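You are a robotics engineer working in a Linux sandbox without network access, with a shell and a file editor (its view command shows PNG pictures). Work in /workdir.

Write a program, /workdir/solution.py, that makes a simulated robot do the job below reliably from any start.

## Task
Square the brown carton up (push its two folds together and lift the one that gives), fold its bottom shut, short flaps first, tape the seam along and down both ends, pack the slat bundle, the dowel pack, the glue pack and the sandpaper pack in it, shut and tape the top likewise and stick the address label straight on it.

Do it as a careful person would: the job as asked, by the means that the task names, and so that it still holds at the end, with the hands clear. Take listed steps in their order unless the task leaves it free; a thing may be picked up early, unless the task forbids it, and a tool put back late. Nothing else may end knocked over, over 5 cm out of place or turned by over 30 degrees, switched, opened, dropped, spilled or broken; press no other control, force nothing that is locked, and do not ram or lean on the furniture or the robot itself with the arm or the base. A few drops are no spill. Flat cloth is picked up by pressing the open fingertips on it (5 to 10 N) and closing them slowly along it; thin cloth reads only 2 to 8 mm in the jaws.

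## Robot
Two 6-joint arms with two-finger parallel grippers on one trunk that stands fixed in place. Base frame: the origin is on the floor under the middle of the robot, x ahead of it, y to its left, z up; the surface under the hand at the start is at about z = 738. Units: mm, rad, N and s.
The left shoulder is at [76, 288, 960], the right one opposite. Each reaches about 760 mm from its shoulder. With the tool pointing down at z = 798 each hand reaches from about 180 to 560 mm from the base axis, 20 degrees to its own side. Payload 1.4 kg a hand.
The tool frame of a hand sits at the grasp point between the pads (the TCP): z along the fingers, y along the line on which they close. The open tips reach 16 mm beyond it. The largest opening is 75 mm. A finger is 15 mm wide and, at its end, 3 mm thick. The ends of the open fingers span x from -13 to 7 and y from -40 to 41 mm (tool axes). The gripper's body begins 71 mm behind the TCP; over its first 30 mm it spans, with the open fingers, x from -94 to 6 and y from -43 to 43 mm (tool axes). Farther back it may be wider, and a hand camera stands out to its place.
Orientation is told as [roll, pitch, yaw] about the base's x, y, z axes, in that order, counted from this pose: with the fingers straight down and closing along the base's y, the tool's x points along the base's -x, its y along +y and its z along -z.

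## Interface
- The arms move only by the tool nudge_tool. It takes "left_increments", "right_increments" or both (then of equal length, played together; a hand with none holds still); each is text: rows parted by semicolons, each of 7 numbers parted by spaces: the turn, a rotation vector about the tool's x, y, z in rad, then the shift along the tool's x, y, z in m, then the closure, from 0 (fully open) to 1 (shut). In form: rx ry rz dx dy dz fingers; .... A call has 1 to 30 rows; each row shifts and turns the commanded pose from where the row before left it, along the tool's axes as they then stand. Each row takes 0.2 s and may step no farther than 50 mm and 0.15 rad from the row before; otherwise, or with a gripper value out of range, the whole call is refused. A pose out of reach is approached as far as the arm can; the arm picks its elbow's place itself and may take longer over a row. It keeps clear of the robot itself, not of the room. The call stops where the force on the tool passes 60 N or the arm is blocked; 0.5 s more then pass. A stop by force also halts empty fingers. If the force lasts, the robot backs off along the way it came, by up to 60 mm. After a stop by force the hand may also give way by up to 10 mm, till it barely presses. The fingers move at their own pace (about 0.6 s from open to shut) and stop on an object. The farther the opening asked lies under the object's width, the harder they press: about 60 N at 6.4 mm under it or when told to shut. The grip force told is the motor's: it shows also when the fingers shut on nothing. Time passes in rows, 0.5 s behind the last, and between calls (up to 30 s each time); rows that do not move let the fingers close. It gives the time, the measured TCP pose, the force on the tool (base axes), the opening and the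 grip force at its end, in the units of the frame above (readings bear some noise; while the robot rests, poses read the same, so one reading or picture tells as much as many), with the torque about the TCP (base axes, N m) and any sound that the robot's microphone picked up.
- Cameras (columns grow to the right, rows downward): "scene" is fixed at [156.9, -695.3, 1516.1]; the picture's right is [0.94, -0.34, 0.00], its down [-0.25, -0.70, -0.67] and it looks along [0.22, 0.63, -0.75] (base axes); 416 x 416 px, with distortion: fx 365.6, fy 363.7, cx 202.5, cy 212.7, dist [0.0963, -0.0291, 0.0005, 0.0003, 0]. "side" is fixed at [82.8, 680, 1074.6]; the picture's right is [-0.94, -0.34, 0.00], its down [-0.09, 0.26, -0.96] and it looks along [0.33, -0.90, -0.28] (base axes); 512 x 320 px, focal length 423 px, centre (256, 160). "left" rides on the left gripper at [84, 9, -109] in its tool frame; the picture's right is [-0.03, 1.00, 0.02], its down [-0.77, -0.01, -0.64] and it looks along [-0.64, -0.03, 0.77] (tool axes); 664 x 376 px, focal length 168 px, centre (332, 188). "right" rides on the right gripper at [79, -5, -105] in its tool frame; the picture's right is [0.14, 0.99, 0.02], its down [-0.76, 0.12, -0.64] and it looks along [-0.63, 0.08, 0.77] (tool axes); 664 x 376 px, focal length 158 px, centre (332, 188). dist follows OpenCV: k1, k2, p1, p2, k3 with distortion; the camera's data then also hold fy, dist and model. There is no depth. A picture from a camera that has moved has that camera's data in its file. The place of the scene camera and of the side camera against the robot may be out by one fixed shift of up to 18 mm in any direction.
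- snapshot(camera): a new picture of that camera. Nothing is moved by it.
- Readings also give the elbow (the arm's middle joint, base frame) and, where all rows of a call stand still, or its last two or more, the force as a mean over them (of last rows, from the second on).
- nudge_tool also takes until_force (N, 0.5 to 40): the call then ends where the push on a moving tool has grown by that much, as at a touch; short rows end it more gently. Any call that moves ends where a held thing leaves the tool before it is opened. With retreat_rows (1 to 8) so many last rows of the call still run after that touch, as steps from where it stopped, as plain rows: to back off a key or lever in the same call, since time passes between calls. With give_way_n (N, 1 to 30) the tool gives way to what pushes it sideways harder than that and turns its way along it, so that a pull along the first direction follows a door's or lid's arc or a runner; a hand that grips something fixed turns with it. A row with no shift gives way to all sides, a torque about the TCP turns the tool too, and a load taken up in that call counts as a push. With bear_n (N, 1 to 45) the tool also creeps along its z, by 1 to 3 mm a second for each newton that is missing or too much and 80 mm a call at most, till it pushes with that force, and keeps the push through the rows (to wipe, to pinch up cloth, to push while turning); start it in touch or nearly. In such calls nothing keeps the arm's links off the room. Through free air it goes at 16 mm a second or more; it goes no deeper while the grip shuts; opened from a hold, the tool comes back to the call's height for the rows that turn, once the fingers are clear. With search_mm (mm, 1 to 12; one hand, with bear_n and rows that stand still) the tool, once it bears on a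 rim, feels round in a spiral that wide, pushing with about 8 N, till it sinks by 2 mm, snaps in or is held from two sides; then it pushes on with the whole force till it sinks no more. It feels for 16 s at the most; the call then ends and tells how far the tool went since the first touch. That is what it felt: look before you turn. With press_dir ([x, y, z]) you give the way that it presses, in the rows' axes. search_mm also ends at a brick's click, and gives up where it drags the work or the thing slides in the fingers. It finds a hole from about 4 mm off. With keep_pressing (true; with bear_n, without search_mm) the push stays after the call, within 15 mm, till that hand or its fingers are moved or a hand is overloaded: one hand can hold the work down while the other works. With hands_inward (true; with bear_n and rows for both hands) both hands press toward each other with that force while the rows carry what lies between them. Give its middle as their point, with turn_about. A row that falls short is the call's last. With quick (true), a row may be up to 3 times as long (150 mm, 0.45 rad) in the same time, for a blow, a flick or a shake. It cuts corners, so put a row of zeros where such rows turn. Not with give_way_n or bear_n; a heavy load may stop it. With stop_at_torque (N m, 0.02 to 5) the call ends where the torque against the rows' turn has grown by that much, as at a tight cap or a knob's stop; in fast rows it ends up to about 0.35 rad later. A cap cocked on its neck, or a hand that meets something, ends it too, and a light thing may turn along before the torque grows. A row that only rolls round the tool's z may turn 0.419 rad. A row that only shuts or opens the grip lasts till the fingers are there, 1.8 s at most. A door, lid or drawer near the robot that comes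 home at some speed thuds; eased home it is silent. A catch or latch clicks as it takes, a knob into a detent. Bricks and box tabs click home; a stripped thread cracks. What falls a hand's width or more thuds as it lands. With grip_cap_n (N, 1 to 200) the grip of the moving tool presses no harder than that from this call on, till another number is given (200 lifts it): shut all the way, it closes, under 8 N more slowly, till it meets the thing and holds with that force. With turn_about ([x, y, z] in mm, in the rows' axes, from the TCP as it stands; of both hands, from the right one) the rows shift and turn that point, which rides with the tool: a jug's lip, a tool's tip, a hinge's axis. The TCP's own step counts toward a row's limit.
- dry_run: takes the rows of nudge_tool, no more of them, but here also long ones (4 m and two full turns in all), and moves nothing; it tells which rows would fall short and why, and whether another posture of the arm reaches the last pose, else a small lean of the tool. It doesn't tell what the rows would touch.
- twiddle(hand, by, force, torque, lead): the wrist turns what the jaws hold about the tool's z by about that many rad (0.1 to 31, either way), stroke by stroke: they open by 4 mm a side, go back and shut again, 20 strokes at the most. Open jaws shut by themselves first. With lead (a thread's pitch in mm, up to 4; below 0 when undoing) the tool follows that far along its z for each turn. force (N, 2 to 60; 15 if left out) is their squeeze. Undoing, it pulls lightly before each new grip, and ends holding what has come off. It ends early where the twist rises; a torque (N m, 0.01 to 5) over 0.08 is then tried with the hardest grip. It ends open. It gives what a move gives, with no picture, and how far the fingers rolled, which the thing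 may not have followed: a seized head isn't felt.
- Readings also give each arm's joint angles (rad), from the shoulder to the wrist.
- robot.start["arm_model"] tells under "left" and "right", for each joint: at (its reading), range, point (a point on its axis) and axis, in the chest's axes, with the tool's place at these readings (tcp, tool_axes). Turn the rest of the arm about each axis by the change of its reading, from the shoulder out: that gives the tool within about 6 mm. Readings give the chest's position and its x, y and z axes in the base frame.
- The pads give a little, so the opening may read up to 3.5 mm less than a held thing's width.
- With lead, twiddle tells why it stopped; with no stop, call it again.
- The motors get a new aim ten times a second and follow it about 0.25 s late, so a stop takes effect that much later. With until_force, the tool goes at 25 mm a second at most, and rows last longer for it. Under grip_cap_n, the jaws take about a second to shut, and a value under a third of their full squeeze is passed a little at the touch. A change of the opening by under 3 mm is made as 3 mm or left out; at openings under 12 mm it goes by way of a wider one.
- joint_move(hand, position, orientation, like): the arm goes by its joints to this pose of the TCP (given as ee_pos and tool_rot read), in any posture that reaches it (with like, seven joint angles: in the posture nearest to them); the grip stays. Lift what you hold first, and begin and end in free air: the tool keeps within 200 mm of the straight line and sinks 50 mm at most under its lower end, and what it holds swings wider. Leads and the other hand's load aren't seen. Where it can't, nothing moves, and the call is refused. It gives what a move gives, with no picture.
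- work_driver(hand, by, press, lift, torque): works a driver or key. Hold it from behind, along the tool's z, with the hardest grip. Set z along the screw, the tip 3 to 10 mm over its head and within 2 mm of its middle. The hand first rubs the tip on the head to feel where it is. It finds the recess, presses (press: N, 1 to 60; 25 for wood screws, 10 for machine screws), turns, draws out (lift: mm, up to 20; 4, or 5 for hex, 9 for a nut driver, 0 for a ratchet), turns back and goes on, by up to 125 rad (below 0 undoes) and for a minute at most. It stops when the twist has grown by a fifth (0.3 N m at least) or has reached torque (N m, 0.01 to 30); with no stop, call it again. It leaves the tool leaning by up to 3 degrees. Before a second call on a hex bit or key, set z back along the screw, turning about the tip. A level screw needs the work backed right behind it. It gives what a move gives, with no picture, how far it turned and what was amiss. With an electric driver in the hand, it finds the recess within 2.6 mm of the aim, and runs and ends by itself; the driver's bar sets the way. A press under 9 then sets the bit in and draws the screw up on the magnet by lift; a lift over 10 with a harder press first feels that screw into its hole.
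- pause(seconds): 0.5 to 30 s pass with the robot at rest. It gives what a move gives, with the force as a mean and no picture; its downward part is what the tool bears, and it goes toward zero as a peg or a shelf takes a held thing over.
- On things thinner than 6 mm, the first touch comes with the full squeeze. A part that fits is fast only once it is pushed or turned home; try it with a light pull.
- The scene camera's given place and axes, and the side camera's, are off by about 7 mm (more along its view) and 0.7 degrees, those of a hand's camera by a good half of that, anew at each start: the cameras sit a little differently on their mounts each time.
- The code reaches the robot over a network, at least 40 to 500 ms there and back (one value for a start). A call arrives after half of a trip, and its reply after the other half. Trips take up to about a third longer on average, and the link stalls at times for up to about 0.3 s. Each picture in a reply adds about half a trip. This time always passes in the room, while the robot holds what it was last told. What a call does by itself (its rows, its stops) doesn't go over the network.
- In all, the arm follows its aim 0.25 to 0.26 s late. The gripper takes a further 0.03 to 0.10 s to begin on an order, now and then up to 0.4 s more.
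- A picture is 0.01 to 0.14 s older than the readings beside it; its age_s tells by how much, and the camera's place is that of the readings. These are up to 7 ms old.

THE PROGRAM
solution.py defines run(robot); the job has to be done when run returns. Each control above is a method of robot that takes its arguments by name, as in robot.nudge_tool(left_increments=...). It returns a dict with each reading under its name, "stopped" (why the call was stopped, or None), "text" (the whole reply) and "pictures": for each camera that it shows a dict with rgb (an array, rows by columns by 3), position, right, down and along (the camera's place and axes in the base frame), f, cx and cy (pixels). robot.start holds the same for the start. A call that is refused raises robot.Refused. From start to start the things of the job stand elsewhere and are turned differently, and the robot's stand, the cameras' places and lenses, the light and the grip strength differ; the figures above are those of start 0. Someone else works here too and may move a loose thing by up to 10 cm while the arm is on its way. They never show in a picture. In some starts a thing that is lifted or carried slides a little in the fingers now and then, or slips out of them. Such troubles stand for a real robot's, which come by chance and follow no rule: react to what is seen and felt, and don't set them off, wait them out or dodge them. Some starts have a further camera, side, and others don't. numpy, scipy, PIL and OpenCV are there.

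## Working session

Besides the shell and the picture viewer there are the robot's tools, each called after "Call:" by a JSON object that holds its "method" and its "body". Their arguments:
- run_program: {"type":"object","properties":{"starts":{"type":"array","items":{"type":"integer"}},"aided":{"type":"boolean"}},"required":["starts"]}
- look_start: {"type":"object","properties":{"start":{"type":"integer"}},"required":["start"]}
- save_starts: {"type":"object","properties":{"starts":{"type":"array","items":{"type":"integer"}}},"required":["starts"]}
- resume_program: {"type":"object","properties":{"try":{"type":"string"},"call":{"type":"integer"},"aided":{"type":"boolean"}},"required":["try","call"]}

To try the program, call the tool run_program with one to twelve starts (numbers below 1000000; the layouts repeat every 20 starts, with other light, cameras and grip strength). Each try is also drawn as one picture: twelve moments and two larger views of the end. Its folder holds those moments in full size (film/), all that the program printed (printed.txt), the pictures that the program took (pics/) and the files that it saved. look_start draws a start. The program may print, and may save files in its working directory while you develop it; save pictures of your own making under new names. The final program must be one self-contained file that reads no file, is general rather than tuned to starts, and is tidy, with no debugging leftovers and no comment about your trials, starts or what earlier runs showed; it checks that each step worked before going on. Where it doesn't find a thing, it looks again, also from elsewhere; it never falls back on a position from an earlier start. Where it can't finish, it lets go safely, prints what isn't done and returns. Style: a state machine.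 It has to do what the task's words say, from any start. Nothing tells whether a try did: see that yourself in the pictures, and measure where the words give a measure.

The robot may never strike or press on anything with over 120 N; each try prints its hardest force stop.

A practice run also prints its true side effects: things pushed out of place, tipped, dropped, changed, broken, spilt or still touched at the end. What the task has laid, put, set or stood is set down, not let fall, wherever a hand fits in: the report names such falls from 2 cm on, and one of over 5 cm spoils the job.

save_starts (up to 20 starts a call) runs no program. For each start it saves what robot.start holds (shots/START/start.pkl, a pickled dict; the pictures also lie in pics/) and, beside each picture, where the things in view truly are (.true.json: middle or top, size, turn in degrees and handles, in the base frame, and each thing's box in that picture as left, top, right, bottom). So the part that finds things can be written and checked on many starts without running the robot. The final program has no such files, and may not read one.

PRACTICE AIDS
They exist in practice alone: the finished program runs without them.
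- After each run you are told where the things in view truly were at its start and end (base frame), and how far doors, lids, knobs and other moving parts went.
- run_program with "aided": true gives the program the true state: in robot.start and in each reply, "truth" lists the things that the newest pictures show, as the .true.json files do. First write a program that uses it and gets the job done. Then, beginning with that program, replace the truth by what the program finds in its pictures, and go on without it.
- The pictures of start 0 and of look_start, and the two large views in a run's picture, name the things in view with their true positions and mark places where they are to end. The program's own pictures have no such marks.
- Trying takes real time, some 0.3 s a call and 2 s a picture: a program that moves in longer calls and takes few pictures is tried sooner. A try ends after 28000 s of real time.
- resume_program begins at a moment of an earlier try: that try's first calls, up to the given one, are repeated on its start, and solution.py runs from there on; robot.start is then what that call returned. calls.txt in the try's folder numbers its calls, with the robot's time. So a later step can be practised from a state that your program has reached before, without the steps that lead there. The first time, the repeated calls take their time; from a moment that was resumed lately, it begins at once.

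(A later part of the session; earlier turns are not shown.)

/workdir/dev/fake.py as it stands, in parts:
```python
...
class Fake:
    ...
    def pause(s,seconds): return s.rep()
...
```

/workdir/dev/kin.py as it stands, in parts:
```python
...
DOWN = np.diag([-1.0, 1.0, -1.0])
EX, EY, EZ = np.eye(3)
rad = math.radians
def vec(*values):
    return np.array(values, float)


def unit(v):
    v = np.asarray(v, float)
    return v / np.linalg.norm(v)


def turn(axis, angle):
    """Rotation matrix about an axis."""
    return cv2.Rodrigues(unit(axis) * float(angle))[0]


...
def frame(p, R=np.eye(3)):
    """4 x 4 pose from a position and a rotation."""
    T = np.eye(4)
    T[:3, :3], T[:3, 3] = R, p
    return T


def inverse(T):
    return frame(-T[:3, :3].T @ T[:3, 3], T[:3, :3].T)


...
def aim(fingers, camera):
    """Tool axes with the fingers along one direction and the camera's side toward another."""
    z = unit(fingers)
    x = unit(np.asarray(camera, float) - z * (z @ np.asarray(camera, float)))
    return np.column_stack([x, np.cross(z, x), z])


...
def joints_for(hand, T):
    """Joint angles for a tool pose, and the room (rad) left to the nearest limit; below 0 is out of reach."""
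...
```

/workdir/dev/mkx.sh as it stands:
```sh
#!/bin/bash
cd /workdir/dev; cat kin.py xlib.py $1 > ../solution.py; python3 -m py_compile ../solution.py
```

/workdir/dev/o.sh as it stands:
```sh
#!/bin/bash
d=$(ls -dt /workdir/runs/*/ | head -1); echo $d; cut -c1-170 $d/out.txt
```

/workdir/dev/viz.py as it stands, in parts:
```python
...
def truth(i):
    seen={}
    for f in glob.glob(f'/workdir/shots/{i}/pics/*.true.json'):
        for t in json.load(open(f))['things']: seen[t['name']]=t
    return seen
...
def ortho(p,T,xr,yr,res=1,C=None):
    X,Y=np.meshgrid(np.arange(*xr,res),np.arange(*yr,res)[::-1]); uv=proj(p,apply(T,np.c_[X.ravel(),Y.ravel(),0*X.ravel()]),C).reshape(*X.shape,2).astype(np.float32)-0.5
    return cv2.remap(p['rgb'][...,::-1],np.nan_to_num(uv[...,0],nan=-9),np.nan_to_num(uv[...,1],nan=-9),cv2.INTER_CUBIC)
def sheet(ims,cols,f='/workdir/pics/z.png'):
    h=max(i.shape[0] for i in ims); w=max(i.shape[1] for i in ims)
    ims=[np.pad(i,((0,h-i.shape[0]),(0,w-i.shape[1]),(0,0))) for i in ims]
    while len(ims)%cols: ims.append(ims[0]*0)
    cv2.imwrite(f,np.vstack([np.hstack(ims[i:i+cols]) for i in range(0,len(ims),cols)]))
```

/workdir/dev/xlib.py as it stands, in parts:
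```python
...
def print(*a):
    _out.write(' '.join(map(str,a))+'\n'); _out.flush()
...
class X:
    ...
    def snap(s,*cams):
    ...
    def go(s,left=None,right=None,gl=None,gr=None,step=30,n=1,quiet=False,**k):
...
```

View /workdir/runs/014_start5/film.png

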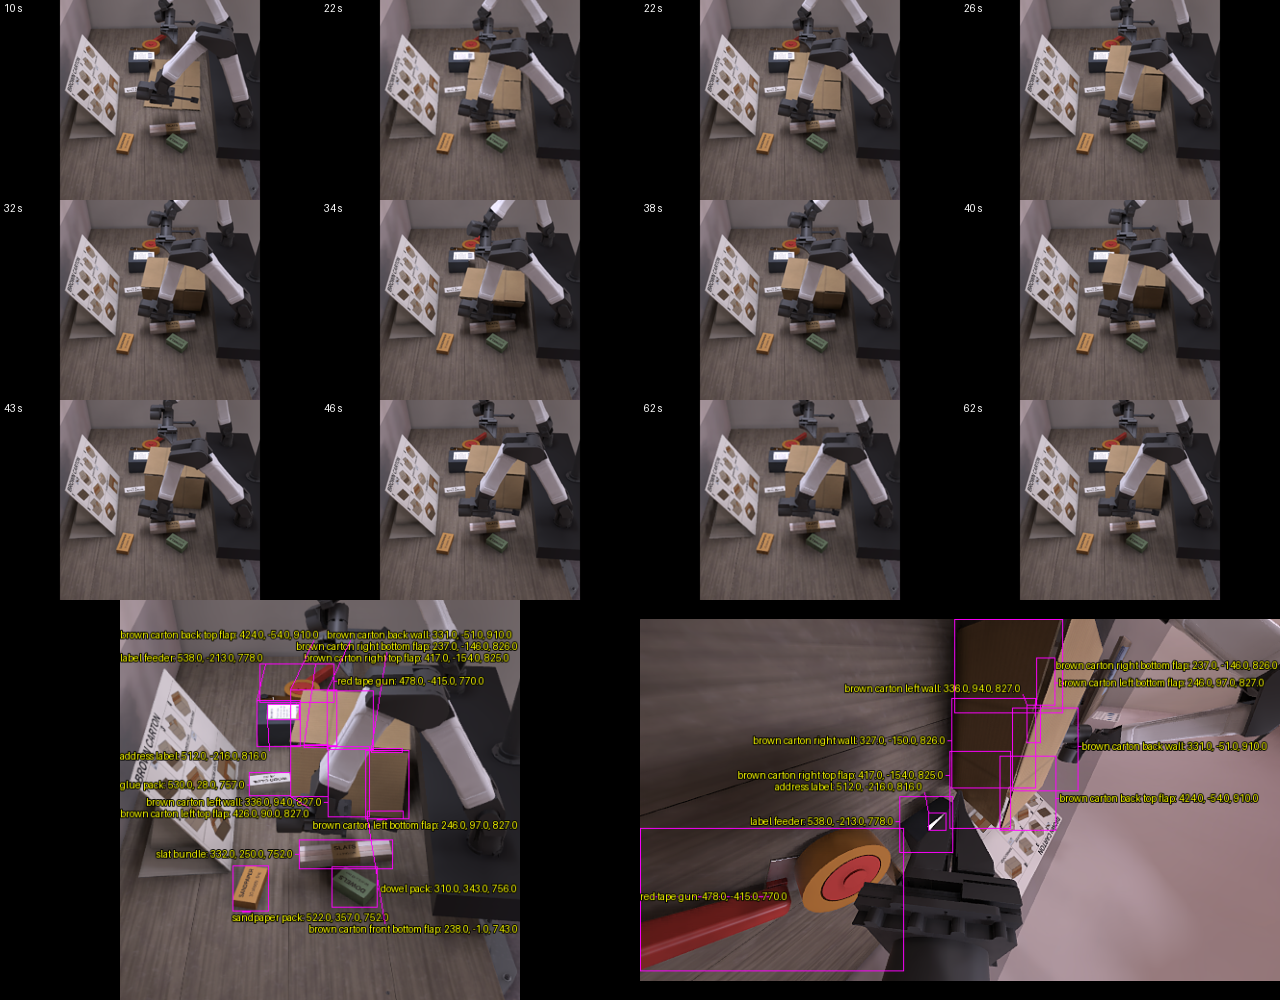

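```bash
cd /workdir/dev && cat > x1.py <<'E'
SHOW=['red tape gun']
def main(x):
    x.snap('scene')
    g=x.truth['red tape gun']; G=frame(g['centre'],turn(EZ,rad(g['yaw']))); print(g)
    R=lambda p,Rr=DOWN: G@frame(p,Rr)
    # camera looking straight down
    for p in ([140,0,130],[240,0,90]):
        x.go(right=R(p,turn(EY,rad(0))@DOWN)@frame([0,0,0])) if joints_for('right',R(p))[1]>0 else print('skip',p); x.snap('right')
    x.go(right=R([-65,-17.5,90])); x.snap('right')
    x.go(right=R([-65,-17.5,0]),step=15); x.snap('right')
    x.go(gr=1,n=5); x.snap('right')
    x.go(right=R([-65,-17.5,150]),step=15); x.snap('right','scene')
    print(x.r.pause(seconds=1)['text'])
    # show it to the left camera
    A=frame([400,-130,980],aim([1,0.3,0],[0,0,1]))
    x.go(right=A,left=frame([330,200,980],aim([1,-0.3,-0.3],[0,0,1])),step=20); x.snap('right','left','scene','side')
E
./mkx.sh x1.py && python3 fake.py 6
```

```text
21:  !! reach left -1.04 [0.45, -0.72, 3.19, -0.62, 1.72, -3.1] 26 27
22:  !! reach right -1.08 [0.59, 0.53, 2.89, -1.85, 1.87, -3.14] 26 27
fake done
```

```bash
cd /workdir/dev && cat >> xlib.py <<'E'
CAM=frame([82,0,-107],aim([-0.64,0,0.77],[0,1,0]))
def view(h,pos,target):
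    best=None
    for up in (0,10,20,30):
      for side in (0,-15,15,-30,30):
        for r in range(0,360,15):
            d=unit(np.array(target,float)-pos); R=aim(d,[0.3,0.2,1])@turn(EZ,rad(r))@turn(EX,rad(-up-8))@turn(EY,rad(side))
            T=frame(pos,R)@inverse(CAM); m=min(joints_for(h,T)[1],0.4)-0.004*(abs(side)+abs(up-10))
            if best is None or m>best[0]: best=(m,T)
    return best[1]
E
cat > x1.py <<'E'
SHOW=['red tape gun']
def main(x):
    x.snap('scene')
    g=x.truth['red tape gun']; G=frame(g['centre'],turn(EZ,rad(g['yaw']))); print(g)
    R=lambda p,Rr=DOWN: G@frame(p,Rr)
    for p in ([60,0,130],[130,0,70]):
        x.go(right=R(p)); x.snap('right')
    x.go(right=R([-65,-17.5,90])); x.snap('right')
    x.go(right=R([-65,-17.5,0]),step=15); x.snap('right')
    x.go(gr=1,n=5); x.snap('right')
    x.go(right=R([-65,-17.5,150]),step=15); x.snap('right','scene')
    print(x.r.pause(seconds=1)['right_mean force'],x.last['right_ft_torque'])
    x.go(left=frame([330,280,980],DOWN))
    A=frame([400,-130,950],turn(EZ,rad(90))@DOWN)
    x.go(right=A); x.snap('right','scene','side')
    c=vec(430,40,950)
    for p in ([430,170,955],[340,110,960],[440,90,1070],[530,120,960]):
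        x.go(left=view('left',vec(*p),c),step=20); x.snap('left')
E
./mkx.sh x1.py && python3 fake.py 6; cat /tmp/fake/out.txt | grep '^l'
```

```text
Traceback (most recent call last):
  File "/workdir/dev/fake.py", line 32, in <module>
    m.run(Fake(int(sys.argv[1]))); os.system('grep -n "!!" out.txt; echo fake done')
    ~~~~~^^^^^^^^^^^^^^^^^^^^^^^^
  File "/workdir/solution.py", line 207, in run
    try: main(x)
         ~~~~^^^
  File "/workdir/solution.py", line 231, in main
    print(x.r.pause(seconds=1)['right_mean force'],x.last['right_ft_torque'])
          ~~~~~~~~~~~~~~~~~~~~^^^^^^^^^^^^^^^^^^^^
KeyError: 'right_mean force'
```

```bash
cd /workdir/dev && sed -i "s/x.r.pause(seconds=1)\['right_mean force'\]/x.r.pause(seconds=1).get('right_mean force')/" x1.py && ./mkx.sh x1.py && python3 fake.py 6; cat /tmp/fake/out.txt | grep '^l'
```

```text
6:  !! reach right -0.02 [0.01, 1.33, 0.3, 1.51, 1.57, -0.13] 4 5
10:  !! reach right -0.02 [0.01, 1.33, 0.3, 1.51, 1.57, -0.13] 0 8
38:  !! reach left -1.04 [0.26, 0.41, 2.33, -0.54, 0.5, 3.1] 16 25
42:  !! reach left -1.03 [0.29, 0.72, 1.2, 1.42, 0.51, 3.09] 14 24
fake done
l t 0.0 at [330. 280. 980.] err [-0. -0.  0.] [-0.  0.  0.] F [-0.7, -0.1, 0.0] w 75.0 
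l t 0.0 at [440.6  39.  985. ] err [-0. -0. -0.] [-0.  0. -0.] F [-0.7, -0.1, 0.0] w 75.0 
l t 0.0 at [421.6   2.7 960.4] err [-0. -0. -0.] [-0.  0.  0.] F [-0.7, -0.1, 0.0] w 75.0 
l t 0.0 at [437.6  73.  936.3] err [-0. -0.  0.] [-0.  0.  0.] F [-0.7, -0.1, 0.0] w 75.0 
l t 0.0 at [470.8   3.2 992.3] err [-0. -0.  0.] [-0.  0.  0.] F [-0.7, -0.1, 0.0] w 75.0 
```

```bash
cd /workdir/dev && cat > x1.py <<'E'
SHOW=['red tape gun']
def main(x):
    x.snap('scene')
    g=x.truth['red tape gun']; G=frame(g['centre'],turn(EZ,rad(g['yaw']))); print(g)
    R=lambda p,Rr=DOWN: G@frame(p,Rr)
    x.go(right=R([-65,-17.5,90]),left=frame([330,280,980],DOWN)); x.snap('right')
    x.go(right=R([-65,-17.5,0]),step=15); x.snap('right')
    x.go(gr=1,n=5); x.snap('right')
    x.go(right=R([-65,-17.5,100]),step=15); x.snap('right','scene')
    print(x.r.pause(seconds=1).get('right_mean force'),x.last['right_ft_torque'])
    A=frame([330,-130,860],turn(EZ,rad(90))@DOWN)
    x.go(right=A); x.snap('right','scene','side')
    Z=turn(EZ,rad(20))@DOWN
    x.go(left=frame([440,130,980],Z)); x.snap('left')
    x.go(left=frame([440,110,900],Z)); x.snap('left')
    x.go(left=frame([440,100,850],Z)); x.snap('left')
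    x.go(left=frame([440,180,900],Z))
    x.go(left=frame([440,130,850],turn(EX,rad(-45))@DOWN)); x.snap('left')
    x.go(left=frame([440,80,860],turn(EX,rad(-80))@DOWN)); x.snap('left')
    x.go(left=frame([400,160,860],turn(EX,rad(-80))@DOWN)); x.snap('left')
    x.go(left=frame([360,200,860],turn(EX,rad(-80))@DOWN))
    x.go(right=frame([300,-90,860],turn(EZ,rad(50))@DOWN)); x.snap('left')
    x.go(right=frame([430,-90,860],turn(EZ,rad(140))@DOWN)); x.snap('left','scene')
    x.go(left=frame([460,130,860],turn(EX,rad(-80))@DOWN)); x.snap('left')
E
./mkx.sh x1.py && python3 fake.py 6
```

```text
23:  !! reach left -0.1 [0.35, 0.79, 0.72, 1.63, 1.57, 0.7] 7 8
27:  !! reach left -0.1 [0.35, 0.79, 0.72, 1.63, 1.57, 0.7] 0 4
fake done
```

```bash
cd /workdir/dev && sed -i 's/440,130,980/430,140,950/' x1.py && ./mkx.sh x1.py && python3 fake.py 6
```

```text
fake done
```

Call:
{"method": "run_program", "body": {"starts": [6], "aided": true}}

```text
start 6: the program ran to its end; ended at 33 s after 36 calls; force stops 0; side effects: tape gun is still touched; picture: runs/016_start6/film.png
truly, at the start (base frame, mm): brown carton middle [379.0, 44.0, 732.0], turned -64.0 degrees; slat bundle middle [357.0, 212.0, 742.0], turned 23.0 degrees; brown carton inside top [339.0, 24.0, 819.0], turned -64.0 degrees; dowel pack middle [404.0, 449.0, 747.0], turned 153.0 degrees; glue pack middle [506.0, 299.0, 748.0], turned -84.0 degrees; sandpaper pack middle [604.0, 135.0, 743.0], turned 83.0 degrees; address label middle [661.0, -267.0, 805.0], turned -80.0 degrees; brown carton front bottom flap middle [295.0, 3.0, 732.0], turned to 0.0 degrees (shut 90.0, open 0.0); brown carton left bottom flap middle [283.0, 36.0, 739.0], turned to 0.0 degrees (shut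 90.0, open 0.0); brown carton back bottom flap middle [368.0, -150.0, 742.0], turned to 0.0 degrees (shut 90.0, open 0.0); brown carton left wall middle [364.0, 75.0, 739.0], turned to 2.0 degrees (shut 90.0, open 0.0); brown carton left top flap middle [445.0, 114.0, 739.0], turned to 0.0 degrees (shut 90.0, open 0.0); brown carton back wall middle [453.0, -110.0, 742.0], turned to 178.0 degrees (shut 90.0, open 0.0); brown carton front top flap middle [464.0, 84.0, 732.0], turned to 0.0 degrees (shut 90.0, open 0.0); brown carton back top flap middle [537.0, -69.0, 742.0], turned to 0.0 degrees (shut 90.0, open 0.0); red tape gun middle [412.0, -320.0, 759.0], turned 8.0 degrees
truly, at the end (base frame, mm): brown carton middle [380.0, 44.0, 732.0], turned -65.0 degrees; slat bundle middle [357.0, 212.0, 742.0], turned 23.0 degrees; brown carton inside top [339.0, 25.0, 819.0], turned -65.0 degrees; dowel pack middle [404.0, 449.0, 747.0], turned 153.0 degrees; glue pack middle [506.0, 299.0, 748.0], turned -84.0 degrees; sandpaper pack middle [604.0, 135.0, 743.0], turned 83.0 degrees; address label middle [661.0, -267.0, 805.0], turned -80.0 degrees; red tape gun middle [369.0, -64.0, 850.0], turned 139.0 degrees; brown carton back wall middle [452.0, -109.0, 742.0], turned to 178.0 degrees (shut 90.0, open 0.0); brown carton left top flap middle [446.0, 114.0, 739.0], turned to 0.0 degrees (shut 90.0, open 0.0); brown carton front top flap middle [465.0, 84.0, 732.0], turned to 0.0 degrees (shut 90.0, open 0.0); brown carton back bottom flap middle [367.0, -149.0, 742.0], turned to 0.0 degrees (shut 90.0, open 0.0); brown carton back top flap middle [537.0, -70.0, 742.0], turned to 0.0 degrees (shut 90.0, open 0.0); brown carton left wall middle [365.0, 76.0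, 739.0], turned to 2.0 degrees (shut 90.0, open 0.0); brown carton front bottom flap middle [295.0, 4.0, 732.0], turned to 0.0 degrees (shut 90.0, open 0.0); brown carton left bottom flap middle [283.0, 38.0, 739.0], turned to 0.0 degrees (shut 90.0, open 0.0)
truly, parts that move: brown carton front bottom flap turns from 90 (shut) to 0 (open) degrees: 0 at the start, 0 to 0 on the way, 0 at the end; brown carton left bottom flap turns from 90 (shut) to 0 (open) degrees: 0 at the start, 0 to 0 on the way, 0 at the end; brown carton back bottom flap turns from 90 (shut) to 0 (open) degrees: 0 at the start, 0 to 0 on the way, 0 at the end; brown carton left wall turns from 90 (shut) to 0 (open) degrees: 2 at the start, 2 to 2 on the way, 2 at the end; brown carton left top flap turns from 90 (shut) to 0 (open) degrees: 0 at the start, 0 to 0 on the way, 0 at the end; brown carton back wall turns from 90 (shut) to 0 (open) degrees: 178 at the start, 178 to 178 on the way, 178 at the end; brown carton front top flap turns from 90 (shut) to 0 (open) degrees: 0 at the start, 0 to 0 on the way, 0 at the end; brown carton back top flap turns from 90 (shut) to 0 (open) degrees: 0 at the start, 0 to 0 on the way, 0 at the end
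```

```bash
cd /workdir/dev && ./o.sh; python3 sheet.py - 3 600 left right
```

```text
/workdir/runs/016_start6/
   snap 0 scene brown[379  44 732] y-64.0 t0 bw=178 lw=2 red t[ 412 -320  759] y8.0 t0
{'name': 'red tape gun', 'centre': [412.0, -320.0, 759.0], 'size': [307.0, 125.0, 58.0], 'yaw': 8.0, 'tilt': 0, 'foot_top_z': [730.0, 788.0], 'handles': [[322.0, -349.0, 
l t 2.9 at [331.5 279.4 978.4] err [ 1.5 -0.6 -1.6] [-0.1 -0.1  0.1] F [-0.4, -0.7, -0.1] w 75.0 
r t 2.9 at [ 347.8 -347.   850.7] err [-2.3 -0.6  1.7] [-0.   0.2  0. ] F [-0.9, -0.8, -0.7] w 75.0 
   snap 1 right brown[379  44 732] y-64.0 t0 bw=178 lw=2 red t[ 412 -320  759] y8.0 t0
r t 4.7 at [ 352.2 -347.5  760.9] err [ 2.1 -1.1  1.9] [-0.1 -0.4  0. ] F [1.3, 0.2, 0.2] w 75.0 
   snap 2 right brown[379  44 732] y-64.0 t0 bw=178 lw=2 red t[ 412 -320  759] y8.0 t0
r t 6.8 at [ 351.4 -346.7  759.2] err [ 1.3 -0.3  0.2] [ 0.2 -0.3  0.1] F [-0.3, -0.5, -0.1] w 21.8 
   snap 3 right brown[379  44 732] y-64.0 t0 bw=178 lw=2 red t[ 412 -321  759] y8.0 t0
r t 8.9 at [ 339.  -345.4  850. ] err [-11.1   1.   -9. ] [0.1 2.9 0.2] F [0.1, 0.9, -5.5] w 21.8 
   snap 4 right brown[380  44 732] y-65.0 t0 bw=178 lw=2 red t[ 399 -321  846] y8.0 t3
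   snap 5 scene brown[380  44 732] y-65.0 t0 bw=178 lw=2 red t[ 399 -321  846] y8.0 t3
[0.01, -0.28, -4.26] [-0.12, 0.31, -0.01]
r t 13.7 at [ 325.4 -137.3  854. ] err [-4.6 -7.3 -6. ] [-1.7  0.7 -0.3] F [-0.7, -0.6, -4.3] w 21.8 
   snap 6 right brown[380  44 732] y-65.0 t0 bw=178 lw=2 red t[310 -74 851] y89.0 t3
   snap 7 scene brown[380  44 732] y-65.0 t0 bw=178 lw=2 red t[310 -74 851] y89.0 t3
   snap 8 side brown[380  44 732] y-65.0 t0 bw=178 lw=2 red t[310 -74 851] y89.0 t3
l t 15.9 at [428.5 142.4 951.1] err [-1.5  2.4  1.1] [-0.  -0.3 -0.2] F [-1.6, 0.4, -0.5] w 75.0 
   snap 9 left brown[380  44 732] y-65.0 t0 bw=178 lw=2 red t[310 -74 851] y89.0 t3
l t 17.0 at [439.6 111.5 902.9] err [-0.4  1.5  2.9] [-0.1 -0.3 -0.2] F [-0.1, 0.4, 0.1] w 75.0 
   snap 10 left brown[380  44 732] y-65.0 t0 bw=178 lw=2 red t[310 -74 851] y89.0 t3
l t 18.1 at [439.7 101.7 852.7] err [-0.3  1.7  2.7] [-0.1 -0.3 -0.2] F [-0.3, -0.4, 0.2] w 75.0 
   snap 11 left brown[380  44 732] y-65.0 t0 bw=178 lw=2 red t[310 -74 851] y89.0 t3
l t 19.6 at [439.6 180.  896.5] err [-0.4  0.  -3.5] [ 0.2  0.1 -0.2] F [-0.1, -0.3, -0.2] w 75.0 
l t 21.8 at [439.6 130.9 851.7] err [-0.4  0.9  1.7] [ 0.6 -0.3  0. ] F [-0.1, -0.2, 0.8] w 75.0 
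   snap 12 left brown[380  44 732] y-65.0 t0 bw=178 lw=2 red t[310 -74 850] y89.0 t3
l t 23.7 at [444.1  82.7 861.8] err [4.1 2.7 1.8] [ 0.4 -0.6  0.3] F [0.4, 0.9, 0.7] w 75.0 
   snap 13 left brown[380  44 732] y-65.0 t0 bw=178 lw=2 red t[310 -74 850] y89.0 t3
l t 24.9 at [398.1 159.4 860.8] err [-1.9 -0.6  0.8] [ 0.2  0.1 -0.3] F [-1.1, -0.4, 0.0] w 75.0 
   snap 14 left brown[380  44 732] y-65.0 t0 bw=178 lw=2 red t[310 -74 850] y89.0 t3
l t 26.1 at [363.5 200.2 862.1] err [3.5 0.2 2.1] [ 0.1 -0.4 -0.1] F [0.2, -0.7, 0.3] w 75.0 
r t 27.8 at [296.6 -98.9 853.1] err [-3.4 -8.9 -6.9] [-2.3  1.1  0.3] F [0.1, -0.6, -5.0] w 21.8 
   snap 15 left brown[380  44 732] y-65.0 t0 bw=178 lw=2 red t[325 -40 848] y50.0 t3
r t 31.3 at [428.  -92.7 852.9] err [-2.  -2.7 -7.1] [-1.2 -0.  -0.2] F [-1.1, 0.2, -4.3] w 21.8 
   snap 16 left brown[380  44 732] y-65.0 t0 bw=178 lw=2 red t[369 -64 850] y139.0 t3
   snap 17 scene brown[380  44 732] y-65.0 t0 bw=178 lw=2 red t[369 -64 850] y139.0 t3
l t 33.1 at [459.8 133.5 859.6] err [-0.2  3.5 -0.4] [ 0.4 -0.2  0.1] F [-2.0, -0.8, 0.7] w 75.0 
   snap 18 left brown[380  44 732] y-65.0 t0 bw=178 lw=2 red t[369 -64 850] y139.0 t3
/workdir/runs/016_start6 14
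```

View /workdir/pics/z.png

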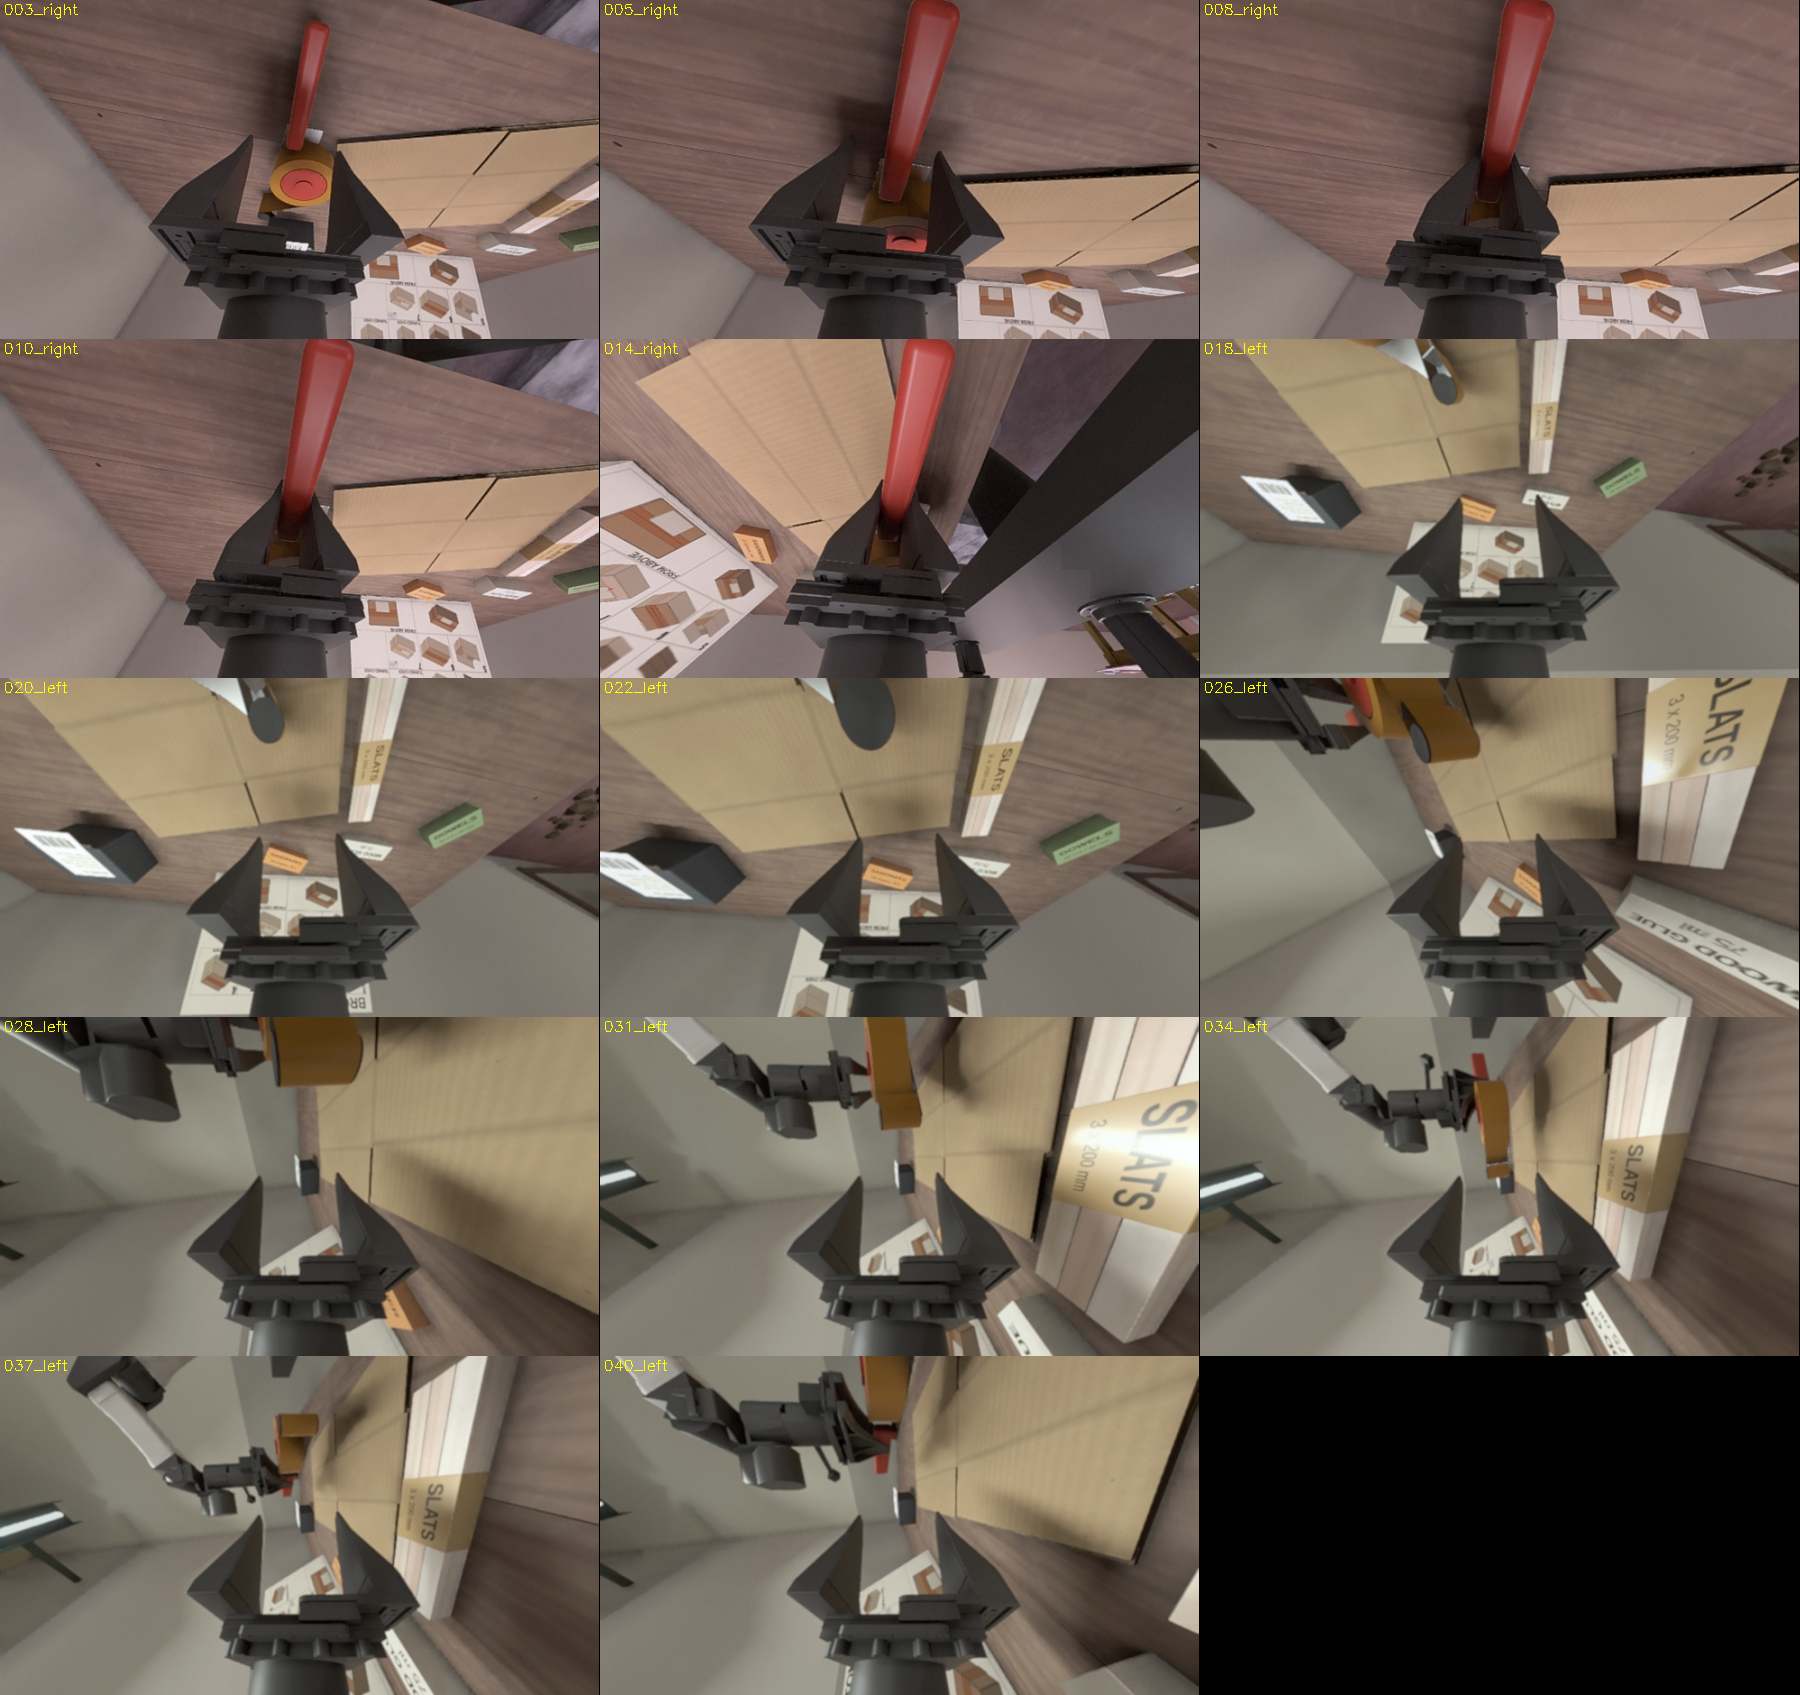

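```bash
cd /workdir/dev && cat > x1.py <<'E'
SHOW=['red tape gun']
def main(x):
    x.go(left=frame([420,200,900],DOWN),gl=1,quiet=True)
    x.go(right=frame([400,-110,860],turn(EZ,rad(90))@DOWN),quiet=True)
    for p,a in (([470,130,900],20),([485,100,880],10),([470,60,915],10)):
        x.go(left=frame(p,turn(EZ,rad(a))@turn(EY,rad(-8))@DOWN),quiet=True); x.snap('left')
    x.go(left=frame([440,190,915],DOWN),quiet=True)
    x.go(right=frame([330,-60,860],turn(EZ,rad(55))@DOWN),quiet=True)
    for p,a in (([480,130,880],-40),([460,100,900],-25),([470,130,860],-70)):
        x.go(left=frame(p,turn(EX,rad(a))@DOWN),quiet=True); x.snap('left')
E
./mkx.sh x1.py && python3 fake.py 6; tail -2 ../runs/016*/calls.txt | cut -c1-100
```

```text
fake done
35 33.1 s nudge_tool
36 33.2 s snapshot
```

Call:
{"method": "resume_program", "body": {"try": "016_start6", "call": 36, "aided": true}}

```text
start 6: the program ran to its end; ended at 51 s after 16 calls; force stops 0; side effects: tape gun is still touched; picture: runs/017_start6/film.png
truly, at the start (base frame, mm): brown carton middle [379.0, 44.0, 732.0], turned -64.0 degrees; slat bundle middle [357.0, 212.0, 742.0], turned 23.0 degrees; brown carton inside top [339.0, 24.0, 819.0], turned -64.0 degrees; dowel pack middle [404.0, 449.0, 747.0], turned 153.0 degrees; glue pack middle [506.0, 299.0, 748.0], turned -84.0 degrees; sandpaper pack middle [604.0, 135.0, 743.0], turned 83.0 degrees; address label middle [661.0, -267.0, 805.0], turned -80.0 degrees; brown carton front bottom flap middle [295.0, 3.0, 732.0], turned to 0.0 degrees (shut 90.0, open 0.0); brown carton left bottom flap middle [283.0, 36.0, 739.0], turned to 0.0 degrees (shut 90.0, open 0.0); brown carton back bottom flap middle [368.0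, -150.0, 742.0], turned to 0.0 degrees (shut 90.0, open 0.0); brown carton left wall middle [364.0, 75.0, 739.0], turned to 2.0 degrees (shut 90.0, open 0.0); brown carton left top flap middle [445.0, 114.0, 739.0], turned to 0.0 degrees (shut 90.0, open 0.0); brown carton back wall middle [453.0, -110.0, 742.0], turned to 178.0 degrees (shut 90.0, open 0.0); brown carton front top flap middle [464.0, 84.0, 732.0], turned to 0.0 degrees (shut 90.0, open 0.0); brown carton back top flap middle [537.0, -69.0, 742.0], turned to 0.0 degrees (shut 90.0, open 0.0); red tape gun middle [412.0, -320.0, 759.0], turned 8.0 degrees
truly, at the end (base frame, mm): brown carton middle [380.0, 44.0, 732.0], turned -65.0 degrees; slat bundle middle [357.0, 212.0, 742.0], turned 23.0 degrees; brown carton inside top [339.0, 25.0, 819.0], turned -65.0 degrees; dowel pack middle [404.0, 449.0, 747.0], turned 153.0 degrees; glue pack middle [506.0, 299.0, 748.0], turned -84.0 degrees; sandpaper pack middle [604.0, 135.0, 743.0], turned 83.0 degrees; address label middle [661.0, -267.0, 805.0], turned -80.0 degrees; red tape gun middle [351.0, -6.0, 851.0], turned 55.0 degrees; brown carton left top flap middle [446.0, 114.0, 739.0], turned to 0.0 degrees (shut 90.0, open 0.0); brown carton front top flap middle [465.0, 84.0, 732.0], turned to 0.0 degrees (shut 90.0, open 0.0); brown carton back bottom flap middle [367.0, -149.0, 742.0], turned to 0.0 degrees (shut 90.0, open 0.0); brown carton front bottom flap middle [295.0, 4.0, 732.0], turned to 0.0 degrees (shut 90.0, open 0.0); brown carton left bottom flap middle [283.0, 38.0, 739.0], turned to 0.0 degrees (shut 90.0, open 0.0); brown carton left wall middle [365.0, 76.0, 739.0], turned to 2.0 degrees (shut 90.0, open 0.0); brown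 carton back wall middle [452.0, -109.0, 742.0], turned to 178.0 degrees (shut 90.0, open 0.0); brown carton back top flap middle [537.0, -70.0, 742.0], turned to 0.0 degrees (shut 90.0, open 0.0)
truly, parts that move: brown carton front bottom flap turns from 90 (shut) to 0 (open) degrees: 0 at the start, 0 to 0 on the way, 0 at the end; brown carton left bottom flap turns from 90 (shut) to 0 (open) degrees: 0 at the start, 0 to 0 on the way, 0 at the end; brown carton back bottom flap turns from 90 (shut) to 0 (open) degrees: 0 at the start, 0 to 0 on the way, 0 at the end; brown carton left wall turns from 90 (shut) to 0 (open) degrees: 2 at the start, 2 to 2 on the way, 2 at the end; brown carton left top flap turns from 90 (shut) to 0 (open) degrees: 0 at the start, 0 to 0 on the way, 0 at the end; brown carton back wall turns from 90 (shut) to 0 (open) degrees: 178 at the start, 178 to 178 on the way, 178 at the end; brown carton front top flap turns from 90 (shut) to 0 (open) degrees: 0 at the start, 0 to 0 on the way, 0 at the end; brown carton back top flap turns from 90 (shut) to 0 (open) degrees: 0 at the start, 0 to 0 on the way, 0 at the end
```

```bash
cd /workdir/dev && ./o.sh; python3 - <<'E'
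from viz import *
import os
d=sorted(glob.glob('/workdir/runs/*'),key=os.path.getmtime)[-1]
L=pickle.load(open(d+'/log.pkl','rb'))
sheet([cv2.resize((255*(l['pic']['rgb'][:230,60:420,::-1]/255)**0.7).astype(np.uint8),None,fx=1.5,fy=1.5,interpolation=cv2.INTER_CUBIC) for l in L],3)
E
```

```text
/workdir/runs/017_start6/
   snap 0 left brown[380  44 732] y-65.0 t0 bw=178 lw=2 red t[381 -48 853] y90.0 t3
   snap 1 left brown[380  44 732] y-65.0 t0 bw=178 lw=2 red t[381 -48 853] y90.0 t3
   snap 2 left brown[380  44 732] y-65.0 t0 bw=178 lw=2 red t[381 -48 853] y90.0 t3
   snap 3 left brown[380  44 732] y-65.0 t0 bw=178 lw=2 red t[351  -6 851] y55.0 t3
   snap 4 left brown[380  44 732] y-65.0 t0 bw=178 lw=2 red t[351  -6 851] y55.0 t3
   snap 5 left brown[380  44 732] y-65.0 t0 bw=178 lw=2 red t[351  -6 851] y55.0 t3
```

View /workdir/pics/z.png

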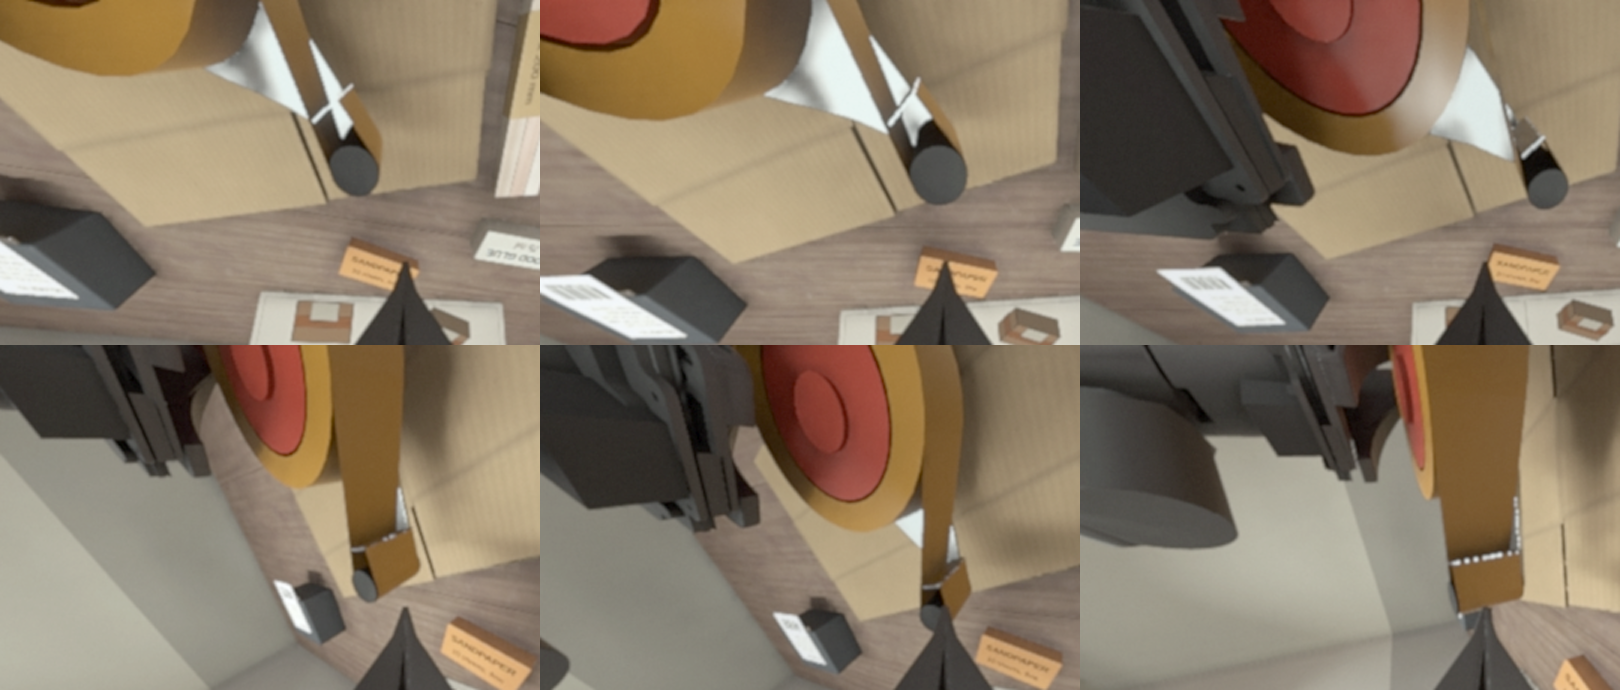

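```bash
cd /workdir/dev && python3 - <<'E'
from viz import *
L=pickle.load(open('/workdir/runs/017_start6/log.pkl','rb'))
L2=pickle.load(open('/workdir/runs/016_start6/log.pkl','rb'))
ims=[]
def grid(im,xr,yr,res):
    im=np.ascontiguousarray((255*(im/255)**0.7).astype(np.uint8))
    for x in range(xr[0],xr[1],20):
        u=int((x-xr[0])/res); cv2.line(im,(u,0),(u,im.shape[0]),(0,160,0),1); cv2.putText(im,str(x),(u+1,10),0,0.35,(0,255,255))
    for y in range(yr[0],yr[1],20):
        v=int((yr[1]-y)/res); cv2.line(im,(0,v),(im.shape[1],v),(0,160,0),1); cv2.putText(im,str(y),(1,v-1),0,0.35,(0,255,255))
    return im
for l in L[1:3]+[L2[9],L2[1]]:
    t=[t for t in l['truth'] if 'gun' in t['name']][0]
    G=frame(t['centre'],turn(EZ,rad(t['yaw']))@turn(EY,rad(t['tilt'])))
    xr,yr,res=((0,180),(-80,80),0.33) if l is not L2[1] else ((-180,180),(-160,160),0.66)
    ims.append(grid(ortho(l['pic'],G@frame([0,0,26]),xr,yr,res),xr,yr,res))
sheet(ims,2)
E
```

```text
(no output)
```

View /workdir/pics/z.png

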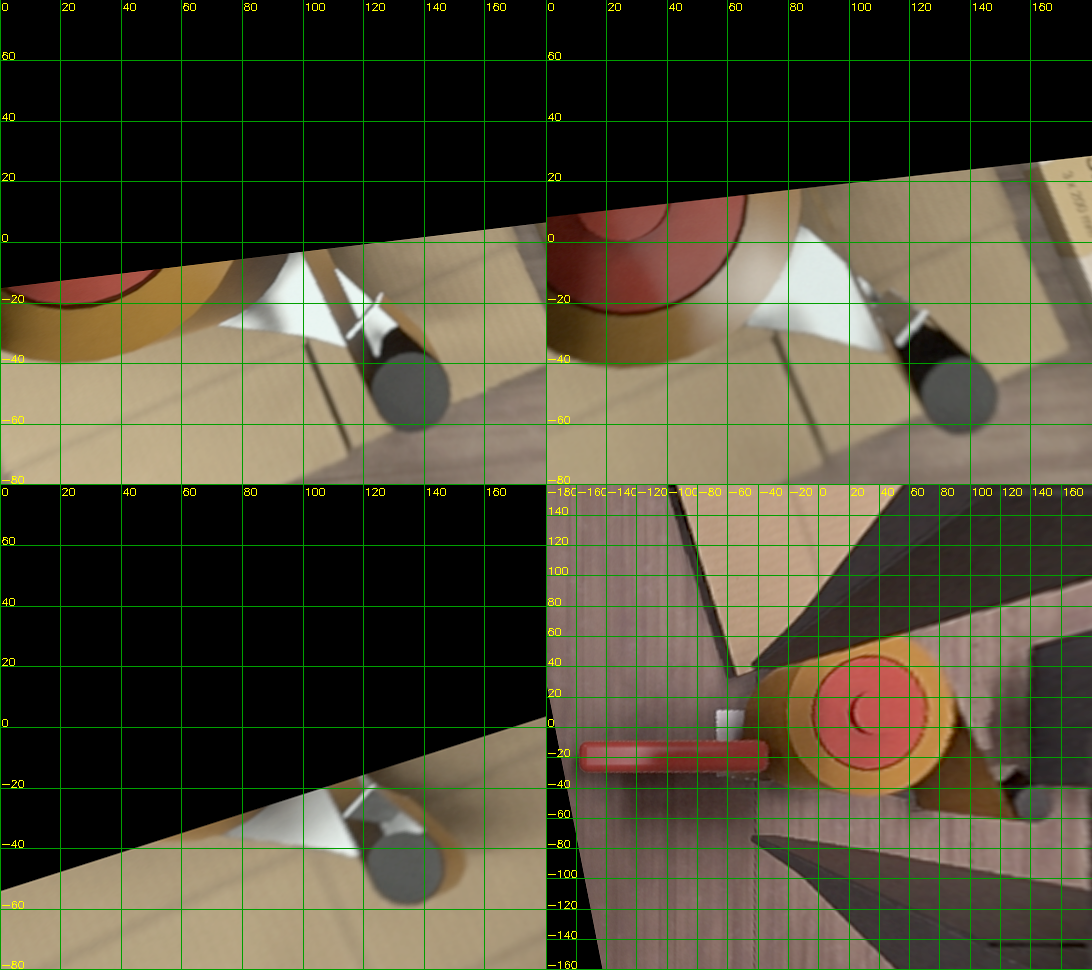

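```bash
cd /workdir/dev
cat > x1.py <<'E'
def main(x):
    def CF():
        c=x.truth['brown carton']; return frame([*c['centre'][:2],741],turn(EZ,rad(c['yaw']+90)))
    x.snap('side','scene')
    P=lambda p,a=0: C@frame(p,turn(EX,rad(a))@DOWN)@frame([3,0,-16])
    def R(a):
        t=rad(a); return P([0,-120-150*math.cos(t)-5*math.sin(t),4+150*math.sin(t)-5*math.cos(t)],min(50,180-a))
    for top,hold in ((115,30),(150,0),(160,0),(168,0)):
        C=CF()
        x.go(P([0,140,30],-50),R(65),quiet=True)
        x.go(P([0,127,0],-50),R(70),quiet=True)
        x.go(right=[R(a) for a in range(70,116,5)],quiet=True)
        if not hold:
            x.go(left=P([0,220,45],-50),quiet=True); x.go(left=P([0,330,120],-20),quiet=True); x.snap('scene')
            x.go(right=[R(a) for a in np.linspace(115,top,10)])
        else: x.r.pause(seconds=hold)
        x.snap('scene')
        x.go(right=[R(a) for a in np.linspace(top,65,20)],quiet=True); x.snap('side','scene')
        if x.truth['left wall']['now']>88: break
E
./mkx.sh x1.py;  tail -2 ../runs/014*/calls.txt | cut -c1-100
```

```text
53 62.0 s pause
54 62.1 s snapshot
```

Call:
{"method": "resume_program", "body": {"try": "014_start5", "call": 54, "aided": true}}

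```text
start 5: the program ran to its end; ended at 152 s after 43 calls; force stops 0; side effects: none; picture: runs/018_start5/film.png
truly, at the start (base frame, mm): brown carton middle [253.0, 16.0, 743.0], turned -90.0 degrees; slat bundle middle [331.0, 262.0, 752.0], turned -170.0 degrees; brown carton inside top [208.0, 16.0, 829.0], turned -90.0 degrees; dowel pack middle [310.0, 343.0, 756.0], turned -34.0 degrees; glue pack middle [477.0, 31.0, 757.0], turned 16.0 degrees; sandpaper pack middle [522.0, 357.0, 752.0], turned -97.0 degrees; address label middle [512.0, -216.0, 816.0], turned -84.0 degrees; brown carton back wall middle [253.0, -154.0, 752.0], turned to 178.0 degrees (shut 90.0, open 0.0); brown carton back top flap middle [347.0, -154.0, 752.0], turned to 0.0 degrees (shut 90.0, open 0.0); brown carton left wall middle [252.0, 51.0, 749.0], turned to 2.0 degrees (shut 90.0, open 0.0); brown carton front top flap middle [346.0, 16.0, 743.0], turned to 0.0 degrees (shut 90.0, open 0.0); brown carton back bottom flap middle [160.0, -154.0, 752.0], turned to 0.0 degrees (shut 90.0, open 0.0); brown carton left top flap middle [342.0, 51.0, 749.0], turned to 0.0 degrees (shut 90.0, open 0.0); brown carton front bottom flap middle [159.0, 15.0, 743.0], turned to 0.0 degrees (shut 90.0, open 0.0); brown carton left bottom flap middle [162.0, 51.0, 749.0], turned to 0.0 degrees (shut 90.0, open 0.0); label feeder middle [538.0, -213.0, 778.0], turned -84.0 degrees
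truly, at the end (base frame, mm): brown carton middle [358.0, 187.0, 743.0], turned -87.0 degrees; slat bundle middle [338.0, 352.0, 752.0], turned -177.0 degrees; brown carton inside top [313.0, 185.0, 829.0], turned -87.0 degrees; dowel pack middle [303.0, 395.0, 756.0], turned 3.0 degrees; glue pack middle [549.0, 32.0, 757.0], turned 8.0 degrees; sandpaper pack middle [522.0, 357.0, 752.0], turned -97.0 degrees; address label middle [512.0, -216.0, 816.0], turned -84.0 degrees; brown carton right wall middle [365.0, 66.0, 830.0], turned to 90.5 degrees (shut 90.0, open 0.0); brown carton right bottom flap middle [275.0, 61.0, 829.0], turned to 0.0 degrees (shut 90.0, open 0.0); brown carton right top flap middle [454.0, 71.0, 829.0], turned to -1.2 degrees (shut 90.0, open 0.0); brown carton left wall middle [351.0, 310.0, 829.0], turned to 90.5 degrees (shut 90.0, open 0.0); brown carton left bottom flap middle [261.0, 304.0, 829.0], turned to 1.2 degrees (shut 90.0, open 0.0); brown carton left top flap middle [440.0, 314.0, 829.0], turned to 1.2 degrees (shut 90.0, open 0.0); brown carton back wall middle [357.0, 189.0, 916.0], turned to 89.5 degrees (shut 90.0, open 0.0); label feeder middle [538.0, -213.0, 778.0], turned -84.0 degrees; brown carton back bottom flap middle [264.0, 184.0, 916.0], turned to 0.0 degrees (shut 90.0, open 0.0)
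truly, parts that move: brown carton back wall turns from 90 (shut) to 0 (open) degrees: 178 at the start, 45 to 178 on the way, 89.5 at the end; brown carton back top flap turns from 90 (shut) to 0 (open) degrees: 0 at the start, -0.2 to 1.7 on the way, -0.2 at the end; brown carton left wall turns from 90 (shut) to 0 (open) degrees: 2 at the start, 2 to 135 on the way, 90.5 at the end; brown carton front top flap turns from 90 (shut) to 0 (open) degrees: 0 at the start, 0 to 1.2 on the way, 1.2 at the end; brown carton back bottom flap turns from 90 (shut) to 0 (open) degrees: 0 at the start, 0 to 0 on the way, 0 at the end; brown carton left top flap turns from 90 (shut) to 0 (open) degrees: 0 at the start, -0.5 to 2.4 on the way, 1.2 at the end; brown carton front bottom flap turns from 90 (shut) to 0 (open) degrees: 0 at the start, 0 to 0.2 on the way, 0.2 at the end; brown carton left bottom flap turns from 90 (shut) to 0 (open) degrees: 0 at the start, 0 to 1.5 on the way, 1.2 at the end
```

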